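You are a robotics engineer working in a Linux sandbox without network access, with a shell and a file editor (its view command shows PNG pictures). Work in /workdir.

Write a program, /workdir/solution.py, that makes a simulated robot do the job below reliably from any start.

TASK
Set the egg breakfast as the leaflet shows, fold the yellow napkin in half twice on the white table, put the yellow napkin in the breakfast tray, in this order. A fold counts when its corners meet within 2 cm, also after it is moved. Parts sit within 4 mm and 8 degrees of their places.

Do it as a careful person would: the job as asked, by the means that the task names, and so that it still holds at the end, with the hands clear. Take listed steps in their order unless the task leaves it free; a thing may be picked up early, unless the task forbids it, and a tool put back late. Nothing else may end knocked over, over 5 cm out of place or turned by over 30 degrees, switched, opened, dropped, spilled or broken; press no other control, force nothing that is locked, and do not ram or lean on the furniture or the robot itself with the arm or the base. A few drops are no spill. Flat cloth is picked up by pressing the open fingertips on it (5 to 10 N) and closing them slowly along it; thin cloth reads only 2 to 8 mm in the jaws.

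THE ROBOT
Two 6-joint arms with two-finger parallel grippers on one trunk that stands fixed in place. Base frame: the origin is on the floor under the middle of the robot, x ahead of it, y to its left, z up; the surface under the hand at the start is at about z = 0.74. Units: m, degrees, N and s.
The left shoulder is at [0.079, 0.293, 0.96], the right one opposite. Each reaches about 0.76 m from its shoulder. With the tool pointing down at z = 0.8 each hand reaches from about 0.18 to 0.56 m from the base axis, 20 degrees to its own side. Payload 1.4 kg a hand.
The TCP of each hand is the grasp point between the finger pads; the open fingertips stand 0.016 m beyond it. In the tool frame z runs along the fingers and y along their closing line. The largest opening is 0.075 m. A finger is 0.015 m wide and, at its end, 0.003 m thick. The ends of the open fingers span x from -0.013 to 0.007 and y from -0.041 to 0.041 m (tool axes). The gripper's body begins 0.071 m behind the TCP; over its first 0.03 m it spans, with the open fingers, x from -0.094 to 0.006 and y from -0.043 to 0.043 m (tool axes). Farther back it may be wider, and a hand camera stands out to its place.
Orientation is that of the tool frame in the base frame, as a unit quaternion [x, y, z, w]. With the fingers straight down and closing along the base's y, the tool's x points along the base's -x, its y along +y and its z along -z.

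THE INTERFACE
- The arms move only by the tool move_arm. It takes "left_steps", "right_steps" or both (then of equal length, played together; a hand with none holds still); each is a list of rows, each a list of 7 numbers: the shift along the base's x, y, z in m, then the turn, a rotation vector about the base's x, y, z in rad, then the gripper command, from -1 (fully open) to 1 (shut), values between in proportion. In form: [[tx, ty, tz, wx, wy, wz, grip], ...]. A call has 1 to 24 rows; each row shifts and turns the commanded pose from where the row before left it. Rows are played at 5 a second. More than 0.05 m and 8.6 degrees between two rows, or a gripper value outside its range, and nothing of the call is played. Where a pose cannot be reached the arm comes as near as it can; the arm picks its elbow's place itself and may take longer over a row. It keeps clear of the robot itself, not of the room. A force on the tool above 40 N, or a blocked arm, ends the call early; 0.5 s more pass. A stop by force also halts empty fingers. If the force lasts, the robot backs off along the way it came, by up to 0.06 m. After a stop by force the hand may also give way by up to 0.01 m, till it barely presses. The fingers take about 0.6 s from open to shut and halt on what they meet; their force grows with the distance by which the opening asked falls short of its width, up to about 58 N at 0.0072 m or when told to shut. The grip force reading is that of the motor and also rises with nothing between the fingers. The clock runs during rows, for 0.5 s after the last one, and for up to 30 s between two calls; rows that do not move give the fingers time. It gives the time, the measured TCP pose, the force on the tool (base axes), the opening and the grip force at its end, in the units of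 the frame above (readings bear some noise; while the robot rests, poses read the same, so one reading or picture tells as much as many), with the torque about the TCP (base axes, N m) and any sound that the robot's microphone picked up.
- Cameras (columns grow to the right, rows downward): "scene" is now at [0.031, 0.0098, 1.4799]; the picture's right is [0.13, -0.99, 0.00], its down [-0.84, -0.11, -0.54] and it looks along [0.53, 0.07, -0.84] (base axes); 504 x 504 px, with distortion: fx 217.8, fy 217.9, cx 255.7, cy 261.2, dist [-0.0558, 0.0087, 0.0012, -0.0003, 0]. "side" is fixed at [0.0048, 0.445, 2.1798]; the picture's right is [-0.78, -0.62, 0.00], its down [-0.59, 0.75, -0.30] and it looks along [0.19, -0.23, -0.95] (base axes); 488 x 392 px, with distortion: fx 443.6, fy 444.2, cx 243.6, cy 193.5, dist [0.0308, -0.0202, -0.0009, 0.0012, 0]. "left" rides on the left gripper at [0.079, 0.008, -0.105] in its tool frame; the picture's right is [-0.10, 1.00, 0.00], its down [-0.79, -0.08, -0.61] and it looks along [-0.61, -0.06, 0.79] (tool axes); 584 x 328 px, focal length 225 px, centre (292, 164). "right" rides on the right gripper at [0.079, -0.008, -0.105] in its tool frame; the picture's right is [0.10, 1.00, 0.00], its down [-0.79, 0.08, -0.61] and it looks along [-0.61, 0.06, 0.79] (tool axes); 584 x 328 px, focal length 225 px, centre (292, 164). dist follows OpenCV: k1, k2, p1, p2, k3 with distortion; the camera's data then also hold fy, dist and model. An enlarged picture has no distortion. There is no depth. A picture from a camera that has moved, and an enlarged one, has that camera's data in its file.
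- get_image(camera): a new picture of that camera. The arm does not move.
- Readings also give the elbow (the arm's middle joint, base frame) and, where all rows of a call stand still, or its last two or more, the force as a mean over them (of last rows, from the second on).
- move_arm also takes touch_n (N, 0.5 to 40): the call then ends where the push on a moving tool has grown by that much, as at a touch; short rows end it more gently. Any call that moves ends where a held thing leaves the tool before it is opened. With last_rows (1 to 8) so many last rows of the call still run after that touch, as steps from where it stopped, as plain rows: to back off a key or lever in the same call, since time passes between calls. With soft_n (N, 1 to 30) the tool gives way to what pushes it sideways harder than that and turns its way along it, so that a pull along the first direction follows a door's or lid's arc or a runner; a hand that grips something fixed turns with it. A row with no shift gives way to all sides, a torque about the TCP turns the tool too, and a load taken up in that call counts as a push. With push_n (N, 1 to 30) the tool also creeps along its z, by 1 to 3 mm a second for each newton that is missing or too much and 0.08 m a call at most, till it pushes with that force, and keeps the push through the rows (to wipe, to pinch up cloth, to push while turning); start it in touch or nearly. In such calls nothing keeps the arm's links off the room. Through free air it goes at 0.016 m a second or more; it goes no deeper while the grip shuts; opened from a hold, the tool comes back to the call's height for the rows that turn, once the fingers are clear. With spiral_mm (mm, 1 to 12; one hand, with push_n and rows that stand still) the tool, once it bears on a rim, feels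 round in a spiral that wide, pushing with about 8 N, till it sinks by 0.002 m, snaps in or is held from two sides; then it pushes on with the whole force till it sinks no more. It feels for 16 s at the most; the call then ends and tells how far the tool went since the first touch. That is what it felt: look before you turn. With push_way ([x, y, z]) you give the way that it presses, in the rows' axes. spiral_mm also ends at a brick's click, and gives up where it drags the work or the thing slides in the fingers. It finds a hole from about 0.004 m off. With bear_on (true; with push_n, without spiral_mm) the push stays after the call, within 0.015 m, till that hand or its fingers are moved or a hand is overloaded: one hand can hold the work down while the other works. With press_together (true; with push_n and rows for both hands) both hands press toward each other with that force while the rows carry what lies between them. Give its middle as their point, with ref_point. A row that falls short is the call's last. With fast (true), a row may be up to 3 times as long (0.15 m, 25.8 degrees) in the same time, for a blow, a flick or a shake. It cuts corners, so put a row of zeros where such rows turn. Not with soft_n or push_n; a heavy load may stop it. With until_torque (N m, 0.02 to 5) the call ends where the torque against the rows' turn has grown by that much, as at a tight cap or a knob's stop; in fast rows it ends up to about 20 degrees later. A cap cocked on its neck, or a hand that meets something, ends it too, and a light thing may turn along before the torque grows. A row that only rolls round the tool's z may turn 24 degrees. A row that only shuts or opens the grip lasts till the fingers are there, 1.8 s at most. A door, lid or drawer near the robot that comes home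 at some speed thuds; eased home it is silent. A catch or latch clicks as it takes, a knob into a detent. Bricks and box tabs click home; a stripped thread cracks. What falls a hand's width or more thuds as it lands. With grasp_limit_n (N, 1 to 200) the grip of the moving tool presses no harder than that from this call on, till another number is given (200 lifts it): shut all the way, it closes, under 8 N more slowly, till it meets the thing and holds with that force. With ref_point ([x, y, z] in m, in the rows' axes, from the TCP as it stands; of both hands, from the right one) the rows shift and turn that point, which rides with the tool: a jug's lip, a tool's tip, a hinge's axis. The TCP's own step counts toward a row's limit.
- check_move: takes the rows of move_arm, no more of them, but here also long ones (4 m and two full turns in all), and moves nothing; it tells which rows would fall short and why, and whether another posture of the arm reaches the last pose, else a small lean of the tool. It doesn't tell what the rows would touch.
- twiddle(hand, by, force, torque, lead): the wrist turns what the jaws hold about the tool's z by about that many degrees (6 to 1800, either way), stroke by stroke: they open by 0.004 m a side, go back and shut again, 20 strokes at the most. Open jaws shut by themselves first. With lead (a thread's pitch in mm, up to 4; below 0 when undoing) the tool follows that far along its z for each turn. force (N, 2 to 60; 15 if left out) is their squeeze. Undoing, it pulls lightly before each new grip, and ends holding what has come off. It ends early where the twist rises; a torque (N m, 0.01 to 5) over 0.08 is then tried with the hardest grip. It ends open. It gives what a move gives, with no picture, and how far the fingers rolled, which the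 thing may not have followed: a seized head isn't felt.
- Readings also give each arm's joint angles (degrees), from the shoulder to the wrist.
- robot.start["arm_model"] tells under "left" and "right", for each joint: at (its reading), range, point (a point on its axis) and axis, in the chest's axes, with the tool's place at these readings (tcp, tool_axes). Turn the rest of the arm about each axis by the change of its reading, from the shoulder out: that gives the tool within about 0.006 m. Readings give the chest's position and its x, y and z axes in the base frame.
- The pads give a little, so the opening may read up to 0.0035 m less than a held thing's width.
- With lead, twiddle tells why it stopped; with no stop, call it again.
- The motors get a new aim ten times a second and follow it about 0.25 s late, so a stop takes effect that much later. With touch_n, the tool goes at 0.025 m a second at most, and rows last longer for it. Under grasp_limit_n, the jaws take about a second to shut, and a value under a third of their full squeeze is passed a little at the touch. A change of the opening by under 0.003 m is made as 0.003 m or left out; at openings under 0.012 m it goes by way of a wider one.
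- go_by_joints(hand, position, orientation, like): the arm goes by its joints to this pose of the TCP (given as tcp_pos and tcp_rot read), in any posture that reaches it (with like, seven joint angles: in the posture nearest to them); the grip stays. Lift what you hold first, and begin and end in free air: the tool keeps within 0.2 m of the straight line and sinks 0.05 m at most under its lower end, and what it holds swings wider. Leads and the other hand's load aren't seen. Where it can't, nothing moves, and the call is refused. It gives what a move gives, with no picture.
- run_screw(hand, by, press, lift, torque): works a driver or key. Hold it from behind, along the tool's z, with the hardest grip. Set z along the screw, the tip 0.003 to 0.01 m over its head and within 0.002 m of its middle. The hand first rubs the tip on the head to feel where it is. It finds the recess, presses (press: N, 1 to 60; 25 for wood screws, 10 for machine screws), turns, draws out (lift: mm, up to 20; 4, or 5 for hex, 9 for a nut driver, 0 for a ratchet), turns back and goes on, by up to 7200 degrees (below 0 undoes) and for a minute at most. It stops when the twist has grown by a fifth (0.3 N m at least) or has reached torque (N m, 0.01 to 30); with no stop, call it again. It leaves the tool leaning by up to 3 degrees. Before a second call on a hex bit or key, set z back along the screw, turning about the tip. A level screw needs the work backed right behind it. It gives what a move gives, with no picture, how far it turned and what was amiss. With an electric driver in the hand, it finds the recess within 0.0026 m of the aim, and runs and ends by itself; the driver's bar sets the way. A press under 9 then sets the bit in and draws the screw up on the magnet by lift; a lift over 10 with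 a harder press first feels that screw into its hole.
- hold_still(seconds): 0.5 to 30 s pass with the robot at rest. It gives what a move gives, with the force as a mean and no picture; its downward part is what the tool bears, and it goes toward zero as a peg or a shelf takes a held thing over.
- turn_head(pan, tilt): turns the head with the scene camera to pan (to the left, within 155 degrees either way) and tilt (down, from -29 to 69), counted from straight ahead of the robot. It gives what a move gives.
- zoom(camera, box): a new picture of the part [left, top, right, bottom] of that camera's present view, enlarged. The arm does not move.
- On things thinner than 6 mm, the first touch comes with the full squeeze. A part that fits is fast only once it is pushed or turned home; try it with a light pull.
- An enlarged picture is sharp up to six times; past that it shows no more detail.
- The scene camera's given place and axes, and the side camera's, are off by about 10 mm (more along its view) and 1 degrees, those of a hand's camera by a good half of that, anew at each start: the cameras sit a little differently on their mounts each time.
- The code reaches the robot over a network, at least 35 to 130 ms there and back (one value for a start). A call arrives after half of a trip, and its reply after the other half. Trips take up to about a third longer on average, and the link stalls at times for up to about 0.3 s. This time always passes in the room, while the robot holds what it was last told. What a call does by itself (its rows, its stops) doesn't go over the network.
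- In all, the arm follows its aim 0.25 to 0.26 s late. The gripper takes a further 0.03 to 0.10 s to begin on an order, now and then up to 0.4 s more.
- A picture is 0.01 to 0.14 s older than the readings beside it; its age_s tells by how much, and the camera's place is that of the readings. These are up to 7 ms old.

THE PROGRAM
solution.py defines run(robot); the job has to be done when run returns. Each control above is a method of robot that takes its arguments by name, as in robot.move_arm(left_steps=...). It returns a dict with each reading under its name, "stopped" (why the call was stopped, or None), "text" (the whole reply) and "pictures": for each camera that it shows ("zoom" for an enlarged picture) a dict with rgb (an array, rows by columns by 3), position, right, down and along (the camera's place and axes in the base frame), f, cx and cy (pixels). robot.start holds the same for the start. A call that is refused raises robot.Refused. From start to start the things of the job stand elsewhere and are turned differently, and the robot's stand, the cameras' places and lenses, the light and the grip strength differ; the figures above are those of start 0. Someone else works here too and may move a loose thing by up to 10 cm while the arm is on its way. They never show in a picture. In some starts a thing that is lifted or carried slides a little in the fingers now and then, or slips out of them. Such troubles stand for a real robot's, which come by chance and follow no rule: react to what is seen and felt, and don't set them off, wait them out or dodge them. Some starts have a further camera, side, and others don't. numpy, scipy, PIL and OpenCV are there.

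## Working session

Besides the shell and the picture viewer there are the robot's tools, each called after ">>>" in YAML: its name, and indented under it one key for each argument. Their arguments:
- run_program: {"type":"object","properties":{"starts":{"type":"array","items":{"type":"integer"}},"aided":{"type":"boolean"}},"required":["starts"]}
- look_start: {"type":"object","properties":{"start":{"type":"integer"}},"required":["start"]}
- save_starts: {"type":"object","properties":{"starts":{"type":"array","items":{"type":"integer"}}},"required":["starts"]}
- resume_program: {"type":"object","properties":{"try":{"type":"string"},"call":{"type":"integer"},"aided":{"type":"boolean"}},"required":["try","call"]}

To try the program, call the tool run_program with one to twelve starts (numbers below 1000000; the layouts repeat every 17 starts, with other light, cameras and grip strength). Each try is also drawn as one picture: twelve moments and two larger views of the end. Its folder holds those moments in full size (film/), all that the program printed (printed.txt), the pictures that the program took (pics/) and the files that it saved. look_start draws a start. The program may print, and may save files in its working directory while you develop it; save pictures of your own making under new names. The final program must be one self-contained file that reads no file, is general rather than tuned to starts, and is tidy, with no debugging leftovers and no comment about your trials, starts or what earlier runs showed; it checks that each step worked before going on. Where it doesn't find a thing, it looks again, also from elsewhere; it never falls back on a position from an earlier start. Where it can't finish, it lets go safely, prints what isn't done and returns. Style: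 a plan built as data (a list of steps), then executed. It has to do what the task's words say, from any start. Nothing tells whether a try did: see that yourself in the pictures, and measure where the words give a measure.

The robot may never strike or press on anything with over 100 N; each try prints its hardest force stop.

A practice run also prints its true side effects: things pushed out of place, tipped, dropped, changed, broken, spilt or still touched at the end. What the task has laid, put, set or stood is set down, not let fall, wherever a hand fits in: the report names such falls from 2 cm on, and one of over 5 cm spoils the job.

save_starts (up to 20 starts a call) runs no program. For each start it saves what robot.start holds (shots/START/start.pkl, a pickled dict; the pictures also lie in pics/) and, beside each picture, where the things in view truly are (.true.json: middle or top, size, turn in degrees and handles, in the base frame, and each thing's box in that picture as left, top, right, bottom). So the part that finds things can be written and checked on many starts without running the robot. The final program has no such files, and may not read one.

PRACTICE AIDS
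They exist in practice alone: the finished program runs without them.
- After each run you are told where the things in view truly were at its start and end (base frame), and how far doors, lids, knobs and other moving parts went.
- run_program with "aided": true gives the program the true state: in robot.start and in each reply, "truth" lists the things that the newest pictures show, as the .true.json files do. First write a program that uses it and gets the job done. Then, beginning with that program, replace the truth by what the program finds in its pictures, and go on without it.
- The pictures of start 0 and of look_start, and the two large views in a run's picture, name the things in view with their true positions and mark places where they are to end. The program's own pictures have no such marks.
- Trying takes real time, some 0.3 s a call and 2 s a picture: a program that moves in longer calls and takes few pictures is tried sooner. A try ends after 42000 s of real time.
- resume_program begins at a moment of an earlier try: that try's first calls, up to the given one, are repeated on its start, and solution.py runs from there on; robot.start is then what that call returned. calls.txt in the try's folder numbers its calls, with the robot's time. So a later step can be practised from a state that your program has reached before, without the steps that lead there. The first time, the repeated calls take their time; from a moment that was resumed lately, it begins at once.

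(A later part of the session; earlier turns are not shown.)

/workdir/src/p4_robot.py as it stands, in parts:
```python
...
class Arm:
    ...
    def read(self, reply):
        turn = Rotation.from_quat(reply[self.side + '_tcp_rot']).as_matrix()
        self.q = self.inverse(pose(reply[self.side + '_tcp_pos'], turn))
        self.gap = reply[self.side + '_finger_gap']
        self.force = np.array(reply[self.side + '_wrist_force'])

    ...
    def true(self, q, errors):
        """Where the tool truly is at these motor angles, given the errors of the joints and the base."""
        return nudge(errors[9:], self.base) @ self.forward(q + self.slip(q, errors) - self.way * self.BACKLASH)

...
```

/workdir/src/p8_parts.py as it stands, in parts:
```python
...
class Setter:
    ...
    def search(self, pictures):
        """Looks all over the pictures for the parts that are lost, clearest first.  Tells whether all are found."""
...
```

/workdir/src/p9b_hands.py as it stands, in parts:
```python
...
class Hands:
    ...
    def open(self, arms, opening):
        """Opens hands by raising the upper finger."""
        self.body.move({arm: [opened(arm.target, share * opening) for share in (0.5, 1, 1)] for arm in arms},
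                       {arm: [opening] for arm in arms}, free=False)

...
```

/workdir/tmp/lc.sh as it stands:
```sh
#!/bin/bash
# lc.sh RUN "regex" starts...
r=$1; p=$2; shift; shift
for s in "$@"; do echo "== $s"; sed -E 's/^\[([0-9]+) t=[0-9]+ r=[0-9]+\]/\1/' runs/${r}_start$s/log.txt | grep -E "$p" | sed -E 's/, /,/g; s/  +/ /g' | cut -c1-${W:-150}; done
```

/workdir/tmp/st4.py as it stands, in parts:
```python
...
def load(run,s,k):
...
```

```bash
cd /workdir; cat src/p7_cell.py; cat tmp/fakec.py; cat tmp/fakep.py
```

```text
# ---------------------------------------------------------------- the work cell

SAFE = TABLE + 0.14


class Thing:
    """A shape at a pose."""

    def __init__(self, shape, T):
        self.shape, self.pose = shape, T

    @property
    def middle(self):
        return apply(self.pose, self.shape.middle)

    @property
    def surface(self):
        return apply(self.pose, self.shape.surface)

    def distance(self, points):
        return self.shape.distance(apply(inv(self.pose), points))


class Cell:
    """The robot together with what it knows of itself and of the tray."""
    VIEWS = [(0, 10, 0, 0.42), (35, 10, -15, 0.38), (-30, 25, 10, 0.34), (15, 18, 0, 0.33), (-15, 10, 5, 0.38), (0, 10, 0, 0.4)]

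    def __init__(self, robot):
        self.body = Body(robot)
        self.belief = Belief(self.body)
        self.backdrop, self.whites = Thing(Backdrop(), None), {}
        self.things = [self.backdrop]
        self.near, self.left = 0.0, 1.0

    def clearance(self, arm, T, opening, without=(), touching=False, loaded=True, litter=0.0):
        """How far an arm with its tool at T stays from the tray, the things, and the table with `litter` that high on it.

        With `loaded`, what the hand holds counts too.  With `touching`, the fingers may touch the table and the tray's floor.
        """
        centres, radii = arm.spheres(T, opening)
        if arm.load and loaded:
            points = apply(T, arm.load.surface[::2])
            centres, radii = np.vstack([points, centres]), np.r_[np.zeros(len(points)), radii]
        wall, floor = TRAY.distances(apply(inv(self.belief.tray), centres))
        floor = np.minimum(floor, outside(centres, [self.near, -2, 0], [2, self.left, TABLE + litter]))
        if touching:
            floor[-2 * len(arm.FINGER):] = 1
        gaps = [wall, floor] + [thing.distance(centres) for thing in self.things
                                if thing.pose is not None and thing not in without]
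        return float((np.min(gaps, axis=0) - radii).min())

    def apart(self, poses, opening=OPEN):
        """How far the arms stay from each other; one with no pose given stays where it is."""
        (a, ra), (b, rb) = (arm.spheres(poses[arm] if arm in poses else arm.target, opening) for arm in self.body.arms)
        return float((np.linalg.norm(a[:, None] - b, axis=2) - ra[:, None] - rb).min())

    def travel(self, targets, openings=None, speed=0.18):
        """Swings tools to their targets, as high as it takes to pass all else."""
        paths = {}
        for arm, T in targets.items():
            if arm.margin(T) < 0:
                raise Trouble(f'the {arm.side} arm cannot reach there')

            def room(P):
                return min(self.clearance(arm, P, OPEN), arm.guard(P), self.apart({arm: P}))

            wanted = min(30 * MM, room(arm.target) - MM, room(T) - MM)
            options = [arm.sweep(T, speed, rise * DEG) for rise in (0, 6, 13, 22, 35)]
            paths[arm] = max(options, key=lambda path: min(wanted, *map(room, path)))
        return self.body.move(paths, openings and {arm: [opening] for arm, opening in openings.items()}, rest=1)

    def park(self, *arms):
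        """Swings arms to the sides, out of the scene camera's view of the table."""
        rests = {arm: np.radians([72 * arm.sign, 14, 82, 80, 0, 0]) for arm in arms}
        away = {arm: arm.forward(q) for arm, q in rests.items() if np.abs(arm.q - q).max() > 10 * DEG}
        if away:
            self.travel(away, speed=0.22)

    def find_tray(self):
        """Finds the tray anywhere on the table, with the head turned if need be."""
        belief = self.belief
        for pan in (None, 0, -25, 25):
            if pan is not None:
                self.body.turn_head(pan, 57)
            whole = belief.look(None, box(0.22, 0.72, -0.6, 0.45))
            self.whites['scene'], guess = whole.white(), tray_guess(whole)
            if guess is None:
                continue
            picture = self.tray_picture(guess)
            guess = Fit(TRAY, [picture], guess, spread(10 * MM, np.array([0.5, 0.5, 4]) * DEG), 12 * MM).pose
            both = [Fit(TRAY, [picture], guess @ pose(rotation=rot(turn * Z)), spread(2 * MM, DEG), 3 * MM)
                    for turn in (0, np.pi)]
            seen = max(both, key=lambda fit: fit.support).pose
            belief.put_tray(pose(picture.onto(picture.project(seen[:3, 3]), TABLE), seen[:3, :3]), 20 * MM)
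            if belief.see_tray(None, [picture], 8 * MM, search=True, least=0.5, hint=seen):
                self.backdrop.pose = pose(belief.tray[:3, 3] + (TRAY.HALF[1] + 5 * MM) * X)
                return
        raise Trouble('the breakfast tray is not to be seen')

    def tray_picture(self, T):
        return self.belief.look(None, apply(T, box(-0.145, 0.145, -0.2, 0.2, 0, 0.02)))

    def tray_view(self, arm, turn, tilt, lean, distance):
        """A reachable pose, clear of the table, from which the hand's camera has the tray in view."""
        centre = self.belief.tray[:3, 3]
        outward = unit((centre - arm.base) * [1, 1, 0])
        R = pointing(heading(outward) + turn * DEG, tilt * DEG, lean * DEG)
        position = centre - R @ (arm.mount[:3, 3] + distance * unit([-0.35, 0, 1]))
        position[2] = max(position[2], SAFE)
        for back in np.arange(0, 0.4, 0.02):
            T = pose(position - back * outward, R)
            if arm.margin(T) > 4 * DEG:
                return T
        return None

    def calibrate(self, arm):
        """Learns the errors of an arm and of its camera from three good views of the tray."""
        belief, good = self.belief, 0
        for view in self.VIEWS:
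            T = self.tray_view(arm, *view)
            if T is None or good == 3:
                continue
            self.travel({arm: T})
            picture = belief.look(arm)
            self.whites.setdefault(arm.side, picture.white())
            belief.see_fingers(arm, picture)
            if not good and belief.see_tray(arm, [picture], 40 * MM, search=True, least=0.5):
                picture.pose = belief.camera(arm, belief.x)
            good += belief.see_tray(arm, [picture], 15 * MM, search=True, least=0.5) is not None
        self.park(arm)
        if not good:
            raise Trouble(f"the {arm.side} hand's camera cannot make out the tray")
        return good
# dry run of the cloth code: ideal kinematics, a rigid napkin
import sys,os,re
src=open('tmp/fakep.py').read().replace("src/x_parts.py').read());","src/x_parts.py').read()); exec(open('src/x_spy.py').read());")
exec(src[:src.index('for i in map(int')])
WIDTH[0]=.002
def find_tray(s):
    s.belief.put_tray(true_pose(s.body.robot.truth['breakfast tray'][0])); s.backdrop.pose=pose(s.belief.tray[:3,3]+.177*X); s.whites['scene']=np.zeros(3)
Cell.find_tray=find_tray; Cell.calibrate=lambda *a:3
def setK(s,K): s.body.robot.truth['yellow napkin'][0]['own_corners']=np.array(K).tolist()
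class O: picture=None
Folder.survey=lambda s,h=0,yaw=0:(s.cell.park(*s.body.arms),(O,s.Q.copy()))[1]
Folder.corner=lambda s,arm,near,*a:s.Q[3] if near[2]<1 and norm(s.Q[3]-near)<.05 and sys._getframe(2).f_code.co_name in('fold_once','straddle') else near
jut=Folder.jutting
def jutting(s,near,along,bite):
    try: jut(s,near,along,bite)
    except Trouble as e:
        if 'seen' not in str(e): raise
    return s.Q[2].copy()
def outline(*a): raise Trouble('not seen')
Folder.jutting=jutting; Folder.outline=outline; Folder.check_tray=lambda s:None
def table_edge(p,w,start,way,along): top=ROBOT[0].truth['white table'][0]['top']; return top[1]+.708 if way[1] else .35-top[0]
ROBOT=[0]; init=Folder.__init__
def __init__(s,c): init(s,c); s.Q=on_table(corners(c.body.robot)); s.hands.F=s; ROBOT[0]=c.body.robot
Folder.__init__=__init__
Hands.touch=lambda s,arm,T,n,o,*a:(s.body.move({arm:arm.line(against(T,arm.opening,n,o))}),leading(arm.pose,arm.opening,n))[1]
Belief.feel=lambda *a:None
st=Hands.stroke
def stroke(s,arm,keys,force):
    opening=len(keys)==7 and norm(s.F.Q[1]-s.F.Q[2])<.3; r=st(s,arm,keys,force); Q=s.F.Q; P=np.array([fingertips(T) for T in through({arm:keys},.03)[arm]]); p=fingertips(keys[0])
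    w=swerve(complex_of(p-Q.mean(0)),complex_of(P.T))*(norm(Q[1]-Q[2])>.3)+(sum(rotvec(b@inv(a))[2] for a,b in zip(keys,keys[1:])) if opening else 0)
    s.F.Q=(Q-p)@rot(w*Z).T+P[-1]; setK(s,s.F.Q); return r
Hands.stroke=stroke
rel=Drape.release
def release(s):
    rel(s); a,b=(s.corners[k] for k in s.arms); s.folder.Q=np.array([b+.175*s.ahead,a+.175*s.ahead,a,b])
Drape.release=release
pk=Folder.packet
def packet(s):
    Q=s.Q
    if norm(Q[2]-Q[3])>.3: s.Q=np.array([(Q[0]+Q[1])/2,(Q[2]+Q[3])/2,Q[3],Q[0]])
    return pk(s)
Folder.packet=packet
Corner.look=lambda s,*a:None
def shortfalls(s):
    s.n=getattr(s,'n',0)+1; ws=[rot(a*DEG*Z)@s.inward for a in (45,-45)]
    return [(l,s.tip+.007*ws[1-k],ws[k]) for k,l in enumerate((.015*(s.n<3),.012*(s.n<5)))]
Corner.shortfalls=shortfalls
Thing0=Thing
for i in map(int,sys.argv[2:]):
    t=time.time(); f=Fake(i); os.chdir('tmp'); run(f); os.chdir('..'); L=open('tmp/log.txt').read().split('\n')
    print('==',i,round(time.time()-t),'s'); print('\n'.join(l[:200] for l in L if not re.search(r'\]     [a-zA-Z]|survey|corner|calib|sight|felt',l) or os.environ.get('ALL')))
# dry run of the parts code: ideal kinematics, blank pictures, fits return their prior
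import sys,os
exec(open('src/off.py').read()); exec(open('src/dev.py').read()); exec(open('src/x_parts.py').read()); exec(open(sys.argv[1]).read())
class Fake:
    class Refused(Exception): pass
    def __init__(s,i):
        s.start=pickle.load(open(f'shots/{i}/start.pkl','rb')); tr=json.load(open(f'shots/{i}/pics/000_scene.true.json')); s.start['truth']=tr if isinstance(tr,list) else tr['things']
        s.T={a:pose(s.start[a+'_tcp_pos'],Rotation.from_quat(s.start[a+'_tcp_rot']).as_matrix()) for a in ('left','right')}; s.t=0; s.gap={'left':.075,'right':.075}
        s.mount={a:inv(s.T[a])@Picture.placed(s.start['pictures'][a]) for a in s.T}
    def move_arm(s,left_steps=(),right_steps=(),**k):
        r=dict(stopped=None,text='')
        for a,rows in (('left',left_steps),('right',right_steps)):
            assert len(rows)<=24
            for w in rows:
                assert norm(w[:3])<=.05 and norm(w[3:6])<=8.6*DEG
                s.T[a]=nudge(np.array(w[:6]),s.T[a][:3,3])@s.T[a]; g=(1-w[6])/2*.075; s.gap[a]=max(g,WIDTH[0])
            r.update({a+'_tcp_pos':s.T[a][:3,3],a+'_tcp_rot':Rotation.from_matrix(s.T[a][:3,:3]).as_quat(),a+'_finger_gap':s.gap[a],a+'_wrist_force':[0,0,0],a+'_gripper_force':0})
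        s.t+=.2*max(len(left_steps),len(right_steps))+.5; r['t']=s.t
        return r
    def get_image(s,camera):
        d=dict(s.start['pictures'][camera])
        if camera in s.T: C=s.T[camera]@s.mount[camera]; d.update(position=C[:3,3],right=C[:3,0],down=C[:3,1],along=C[:3,2])
        return dict(pictures={camera:d})
    def zoom(s,camera,box):
        d=s.get_image(camera)['pictures'][camera]; k=d['rgb'].shape[1]/(box[2]-box[0]); d.update(f=d['f']*k,cx=(d['cx']-box[0])*k,cy=(d['cy']-box[1])*k); return dict(pictures={'zoom':d})
WIDTH=[0]
Fit0=Fit
class Fit(Fit0):
    def __init__(s,shape,pictures,T,cov,within,pivot=None,x=np.zeros(6)):
        Fit0.__init__(s,shape,pictures,T,cov,within,pivot,x); s.x=np.zeros(6); s.pose=T; s.support=.8*(T[2,2]>.9 or shape is TRAY or isinstance(shape,(Fingers,Sunk,Laden)) or 1>0)+.1*T[2,2]; s.count=100; s.strain=0; s.covariance=np.linalg.inv(np.linalg.inv(cov)+np.linalg.inv(spread(.001,.01)))
def find_tray(s):
    s.belief.put_tray(true_pose(s.body.robot.truth['breakfast tray'][0])); s.backdrop.pose=pose(s.belief.tray[:3,3]+.177*X); s.white=np.zeros(3)
Cell.find_tray=find_tray
def search(s,p):
    used=[]
    for q in s.parts:
        t=[x for x in s.body.robot.truth[q.name] if x not in used][0]; used.append(t)
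        if q.pose is None: q.pose=true_part(t,q.shape); q.doubt=None
    return True
Setter.search=search
op=Setter.opening
def opening(s,part): WIDTH[0]=part.shape.width-.001; return op(s,part)
Setter.opening=opening
Arm.give=lambda s,q,p:np.zeros(6)
Arm.learn=lambda s,b:None
Arm.FRICTION=Arm.FRICTION*1e-3; Arm.BACKLASH=Arm.BACKLASH*0
for i in map(int,sys.argv[2:]):
    f=Fake(i); os.chdir('tmp'); run(f); os.chdir('..'); print(i,open('tmp/log.txt').read()[-int(os.environ.get('N',300)):])
```

```bash
cd /workdir; cat tmp/k15.py; W=190 tmp/lc.sh 037 "hang|fold [0-9]|insets|hem err|sight|straddle|SLACK" 285 | head -30; python3 tmp/lab.py 037 0.6 4 "both,hang 0,fold 0,fold 2" 285 283
```

```text
import sys,re,json,glob,numpy as np
for run in sys.argv[1:]:
  out=[]
  for d in sorted(glob.glob(f'runs/{run}_start*')):
    L=open(d+'/log.txt').read().split('\n'); s=d.split('start')[1]
    k=next((i for i,l in enumerate(L) if re.search(r'\] +release 0',l)),len(L)); L=L[:k]
    K=[np.array(json.loads(re.search(r'(\[\[.*?\]\])',l).group(1))) for l in L if re.search(r'\] +fold \d \[',l)]
    if len(K)<3: continue
    sg=[('H' if 'HIDDEN' in l else '')+str(int(np.hypot(*json.loads(l.split('err ')[1])))) for l in L if re.search('sight (left|right)',l)]
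    out.append(f"{s}:w{np.linalg.norm(K[1][1]-K[1][0]):.0f}/{np.linalg.norm(K[2][1]-K[2][0]):.0f} "+','.join(sg[:2]))
  print(run,' | '.join(out))
== 285
20 SLACK 32
73 off straddle right [5,9,10]
74 straddle 37 [45,3,-13] 
78 hang 0 [[336,77,37],[317,373,32],[289,392,375],[273,58,343]] L[308,382,359]g1.6 R[301,88,361]g1.6
81 insets [21,43] tail 32 skew -4
83 fold 0 [[423,57,0],[410,350,0],[528,407,237],[508,63,215]] L[539,386,220]g1.6 R[533,96,234]g1.6
84 hem err [-49,53] [-59,-7]
86 fold 1 [[425,57,0],[413,361,0],[547,408,196],[521,62,166]] L[557,387,178]g1.6 R[545,95,186]g1.6
87 hem err [-1,-2] [46,-55]
89 fold 2 [[419,23,0],[456,356,0],[472,360,80],[502,42,53]] 3-0:[83,19,53] 2-1:[16,4,80] L[483,336,68]g1.6 R[536,49,76]g1.6
92 sight left HIDDEN moved [0,0] err [-44,3]
93 sight right HIDDEN moved [0,0] err [52,-21]
95 fold 3 [[420,23,0],[457,357,0],[451,362,49],[488,41,26]] 3-0:[68,18,26] 2-1:[-6,5,49] L[464,338,39]g1.6 R[519,49,51]g1.6
98 sight left HIDDEN moved [0,0] err [-45,2]
99 sight right HIDDEN moved [0,0] err [-17,-39]
101 fold 4 [[419,20,0],[448,364,0],[425,361,20],[484,56,4]] 3-0:[65,36,4] 2-1:[-23,-3,20] L[439,338,12]g1.6 R[494,50,22]g1.6
205 sight left moved [2,-5] err [-3,-3]
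209 sight left moved [2,-1] err [-2,-4]
213 sight left moved [1,-1] err [-2,-3]
```

View /workdir/tmp/m.png

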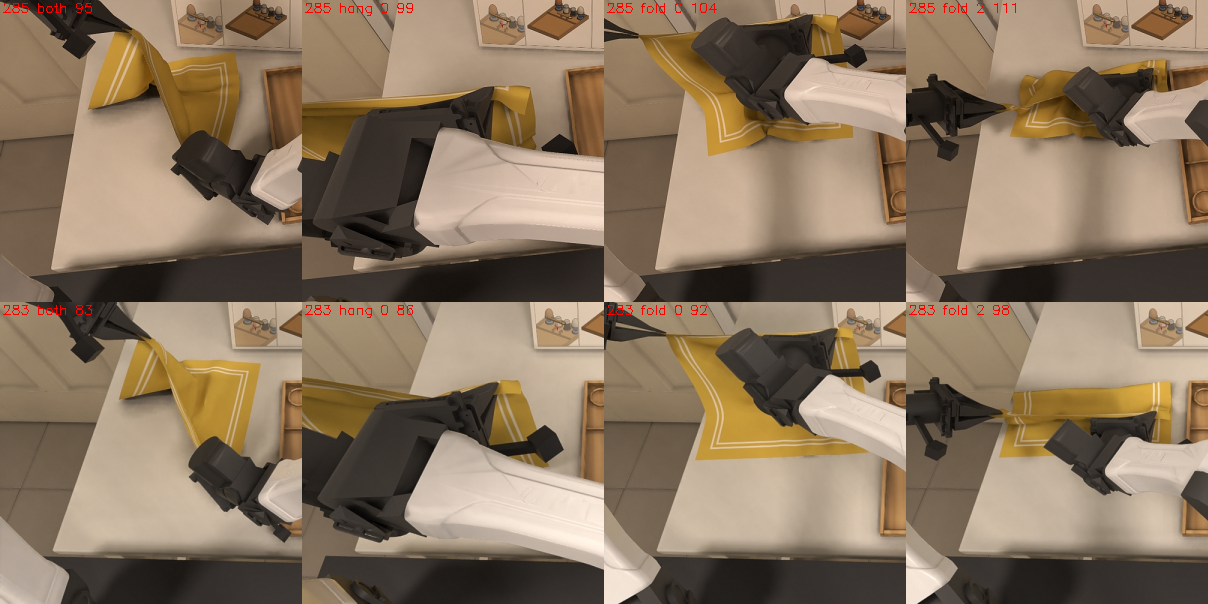

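```bash
cd /workdir; cat > tmp/k16.py <<'E'
import sys,re,json,glob,numpy as np
for run in sys.argv[1:]:
  out=[]
  for d in sorted(glob.glob(f'runs/{run}_start*')):
    L=open(d+'/log.txt').read().split('\n'); s=d.split('start')[1]
    def K(lab):
        l=next((l for l in L if re.search(r'\] +'+lab+r' \[',l)),None)
        return None if l is None else (np.array(json.loads(re.search(r'(\[\[.*?\]\])',l).group(1))),l)
    h,f=K('hang 0'),K('fold 1')
    if h is None or f is None: continue
    P=[np.array(json.loads(x)) for x in re.findall(r'[LR](\[.*?\])g',h[1])]
    ins=next((json.loads(re.search(r'insets (\[.*?\])',l).group(1)) for l in L if 'insets' in l),[0,0])
    n=np.linalg.norm
    out.append(f"{s}:{n(h[0][0]-h[0][1]):.0f}/{n(f[0][0]-f[0][1]):.0f} h{n(P[0]-P[1]) if len(P)==2 else 0:.0f} c{n(P[0]-h[0][2]):.0f},{n(P[-1]-h[0][3]):.0f} i{ins[0]},{ins[1]}")
  print(run,' | '.join(out))
E
python3 tmp/k16.py 033 034 035 037
```

```text
033 204:317/312 h313 c26,35 i8,26 | 205:350/353 h297 c30,29 i20,25 | 206:350/359 h298 c29,35 i21,28 | 207:324/341 h287 c33,41 i21,33 | 208:330/358 h303 c26,34 i20,27 | 209:329/357 h298 c25,41 i13,32 | 210:334/357 h291 c28,37 i21,35 | 213:335/355 h293 c28,35 i19,34 | 214:346/352 h294 c25,46 i20,35 | 217:317/349 h294 c30,33 i22,34 | 218:347/359 h298 c31,32 i20,31 | 220:349/360 h294 c27,44 i20,36
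034 221:341/352 h302 c30,34 i19,25 | 223:346/355 h299 c25,34 i18,29 | 225:338/356 h300 c26,37 i19,30 | 226:347/356 h294 c29,38 i19,30 | 227:309/346 h294 c28,42 i16,32 | 230:348/355 h294 c28,33 i20,28 | 231:357/359 h290 c25,44 i19,33 | 232:318/337 h290 c29,38 i22,31 | 234:328/353 h295 c28,36 i20,31 | 235:350/357 h292 c31,31 i18,33 | 236:334/349 h300 c22,42 i15,30 | 237:354/358 h291 c25,41 i22,36
035 238:329/357 h297 c29,37 i18,25 | 239:300/348 h297 c26,29 i22,26 | 240:336/357 h300 c24,36 i17,32 | 241:321/356 h286 c34,36 i22,29 | 242:349/358 h296 c26,46 i18,38 | 243:354/357 h295 c25,32 i19,27 | 244:344/358 h298 c24,41 i21,32 | 247:330/352 h299 c28,38 i14,26 | 248:349/347 h288 c25,45 i21,35 | 251:328/332 h286 c31,35 i21,31 | 252:347/358 h292 c33,30 i21,30 | 254:331/357 h299 c23,44 i15,37
037 273:322/349 h290 c26,34 i20,28 | 275:345/355 h291 c26,33 i21,26 | 276:348/348 h300 c27,39 i20,30 | 277:336/351 h301 c24,45 i15,35 | 278:324/359 h296 c28,40 i15,33 | 279:340/357 h290 c25,36 i18,34 | 280:326/303 h287 c31,32 i21,32 | 281:357/358 h295 c23,34 i17,26 | 282:349/357 h293 c23,42 i16,33 | 283:342/355 h296 c28,41 i19,26 | 285:297/304 h294 c27,45 i21,43 | 286:315/335 h286 c29,28 i16,31
```

```bash
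cd /workdir; python3 - <<'E'
import json,glob,re,numpy as np
o=[]
for i in range(17):
    tr=json.load(open(f'shots/{i}/pics/000_scene.true.json')); tr=tr if isinstance(tr,list) else tr['things']
    t=[x for x in tr if x['name']=='yellow napkin'][0]; K=np.array(t['own_corners']); n=np.linalg.norm
    o.append(f"{i}:{1e3*n(K[2]-K[3]):.0f}x{1e3*n(K[1]-K[2]):.0f}")
print(' '.join(o))
for run in ('035','037'):
  for d in sorted(glob.glob(f'runs/{run}_start*')):
    L=open(d+'/log.txt').read().split('\n'); k=next((i for i,l in enumerate(L) if 'gripped' in l),0)
    S=np.array([json.loads(re.search(r'survey (\[.*?\])',l).group(1)) for l in L[:k] if 'survey' in l])
    print(d[-3:],S.max(0),end=' ')
E
sed -n 1,286p src/p4_robot.py | sed -n 150,286p
```

```text
0:350x360 1:349x360 2:349x360 3:349x359 4:350x360 5:349x359 6:349x359 7:349x359 8:349x360 9:349x360 10:350x360 11:349x360 12:350x359 13:349x361 14:349x361 15:349x359 16:349x361
238 [356 357] 239 [355 357] 240 [357 357] 241 [349 356] 242 [358 358] 243 [355 358] 244 [357 358] 247 [350 357] 248 [350 357] 251 [348 357] 252 [355 356] 254 [354 358] 273 [349 358] 275 [356 357] 276 [359 359] 277 [357 357] 278 [353 357] 279 [352 356] 280 [350 357] 281 [349 357] 282 [349 357] 283 [355 357] 285 [352 358] 286 [340 341]             return np.zeros(6)
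        tips = np.array([apply(self.forward(q + step), TIP) for step in 1e-5 * np.eye(7, 6)])
        return (tips[:6] - tips[6]) / 1e-5 @ push / self.STIFFNESS

    def learn(self, before):
        """Updates the joints' lags after a free move from the angles `before`."""
        trailing = self.inverse(self.aim) - self.q
        travel = norm(self.q - before)
        for j, way in enumerate(self.way):
            self.doubt[j] += np.diag([0.3, 0.15]) ** 2 * self.FRICTION[j] ** 2 * (0.05 + min(travel, 1))
            h = np.array([1, way])
            noise = 0.06 * DEG if way else self.FRICTION[j]
            gain = self.doubt[j] @ h / (h @ self.doubt[j] @ h + noise ** 2)
            self.lag[j] += gain * (trailing[j] - h @ self.lag[j])
            self.doubt[j] -= np.outer(gain, h @ self.doubt[j])
        self.lag[:, 1] = np.clip(self.lag[:, 1], 0.3 * self.FRICTION, 2.5 * self.FRICTION)

    def lose_track(self):
        """Guesses the command after the robot has changed it by itself."""
        self.goal = self.q
        self.aim = self.forward(self.q + self.way * self.lag[:, 1])
        self.lag[:, 0] = 0
        self.doubt[:, 0, 0] += (2 * self.FRICTION) ** 2


def eased(length, speed):
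    """The shares of a way that are done after each row, with a soft start and end."""
    n = max(1, int(np.ceil(5 * length / speed + min(2.0, length / (3 * MM)) - 1)))
    rates = np.minimum(np.minimum(np.arange(n) + 1, n - np.arange(n)), 2.5)
    return np.cumsum(rates) / rates.sum()


def beyond(rows, done):
    """The rows after so many, but at least the last one."""
    return rows[min(done, len(rows) - 1):]


def grip_command(opening):
    return float(np.clip(1 - 2 * opening / OPEN, -1, 1))


class Body:
    """Both arms and the cameras."""

    def __init__(self, robot):
        self.robot = robot
        self.left, self.right = self.arms = [Arm(side, robot.start) for side in ('left', 'right')]
        self.lenses = dict(robot.start['pictures'])

    def call(self, control, **arguments):
        reply = getattr(self.robot, control)(**arguments)
        for arm in self.arms:
            arm.read(reply)
        return reply

    def play(self, aims, openings=None, **options):
        """Commands the aims, a list of poses for each arm, row by row.

        Returns the last reply, which tells as `left_over` how many aims were cut off by one that fell short.
        """
        rows, left_over, length = {arm: [] for arm in aims}, [], max(map(len, aims.values()))
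        for k in range(length):
            steps = {}
            for arm, path in aims.items():
                aim = path[min(k, len(path) - 1)]
                steps[arm], arm.aim = motion(aim @ inv(arm.aim), arm.aim[:3, 3]), aim
                if openings and arm in openings:
                    arm.opening = openings[arm][min(k, len(openings[arm]) - 1)]
            parts = 1 + int(max(max(norm(s[:3]) / 0.049, norm(s[3:]) / (8.4 * DEG)) for s in steps.values()))
            for arm, step in steps.items():
                rows[arm] += [[*(step / parts).tolist(), grip_command(arm.opening)]] * parts
            left_over += [length - 1 - k] * parts
        size = int(np.ceil(len(left_over) / np.ceil(len(left_over) / 24)))
        for k in range(0, len(left_over), size):
            reply = self.call('move_arm', **{arm.side + '_steps': r[k:k + size] for arm, r in rows.items()}, **options)
            short = re.search(r'out of reach[^\n]*?row (\d+)', reply['text'])
            if reply['stopped'] or short:
                break
        if reply['stopped'] or short:
            for arm in aims:
                arm.lose_track()
        if "robot's body" in reply['text']:
            raise Trouble('an arm came too near the robot itself')
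        return dict(reply, left_over=left_over[k + int(short[1]) - 1] if short and not reply['stopped'] else 0)

    def move(self, paths, openings=None, rest=0, free=True, pushes=(0 * Z,), **options):
        """Takes the tools along true poses, with a push for each row if given.

        Only a move through free air teaches the joints' lags.
        """
        before = {arm: arm.q for arm in paths}
        for arm, path in paths.items():
            if arm.margin(path[-1]) < -1.5 * DEG:
                raise Trouble(f'the {arm.side} arm cannot reach there')
        aims = {arm: [arm.aim_at(T, pushes[min(k, len(pushes) - 1)]) for k, T in enumerate(path + path[-1:] * rest)]
                for arm, path in paths.items()}
        reply = self.play(aims, openings, **options)
        if reply['stopped'] and free:
            raise Trouble('a move was stopped: ' + str(reply['stopped']))
        if reply['left_over']:
            done = max(map(len, aims.values())) - reply['left_over']
            paths, openings = ({arm: beyond(rows, done) for arm, rows in plan.items()} for plan in (paths, openings or {}))
            return self.move(paths, openings, min(rest, reply['left_over'] - 1), free, beyond(pushes, done), **options)
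        for arm in paths:
            if free:
                arm.learn(before[arm])
        return reply

    def settle(self, targets, within=0.6 * MM, tries=4):
        """Corrects the tools until they rest at their targets."""
        for _ in range(tries):
            off = {arm: T for arm, T in targets.items() if norm(arm.pose[:3, 3] - T[:3, 3]) > within}
            if not off:
                break
            for arm in off:
                arm.goal = arm.q
            self.move({arm: [T] for arm, T in off.items()}, rest=1)

    def adjust(self, arm, T, speed=0.05, **options):
        """Takes a tool from where it has come to rest to a pose nearby."""
        arm.goal = arm.q
        return self.move({arm: arm.line(T, speed)}, rest=1, **options)

    def grip(self, arm, opening, rows=1, **options):
        """Changes the opening evenly over so many rows."""
        openings = np.linspace(min(arm.opening, OPEN), opening, rows + 1)[1:]
        return self.play({arm: [arm.aim] * rows}, {arm: openings}, **options)

    def picture(self, camera, box=None):
        """The camera's whole picture, or an enlarged part of it."""
        if box is None:
            return Picture(self.robot.get_image(camera=camera)['pictures'][camera])
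        return Picture(self.robot.zoom(camera=camera, box=[int(round(v)) for v in box])['pictures']['zoom'])

    def turn_head(self, pan, tilt):
        self.call('turn_head', pan=pan, tilt=tilt)
        self.lenses['scene'] = self.robot.get_image(camera='scene')['pictures']['scene']
```

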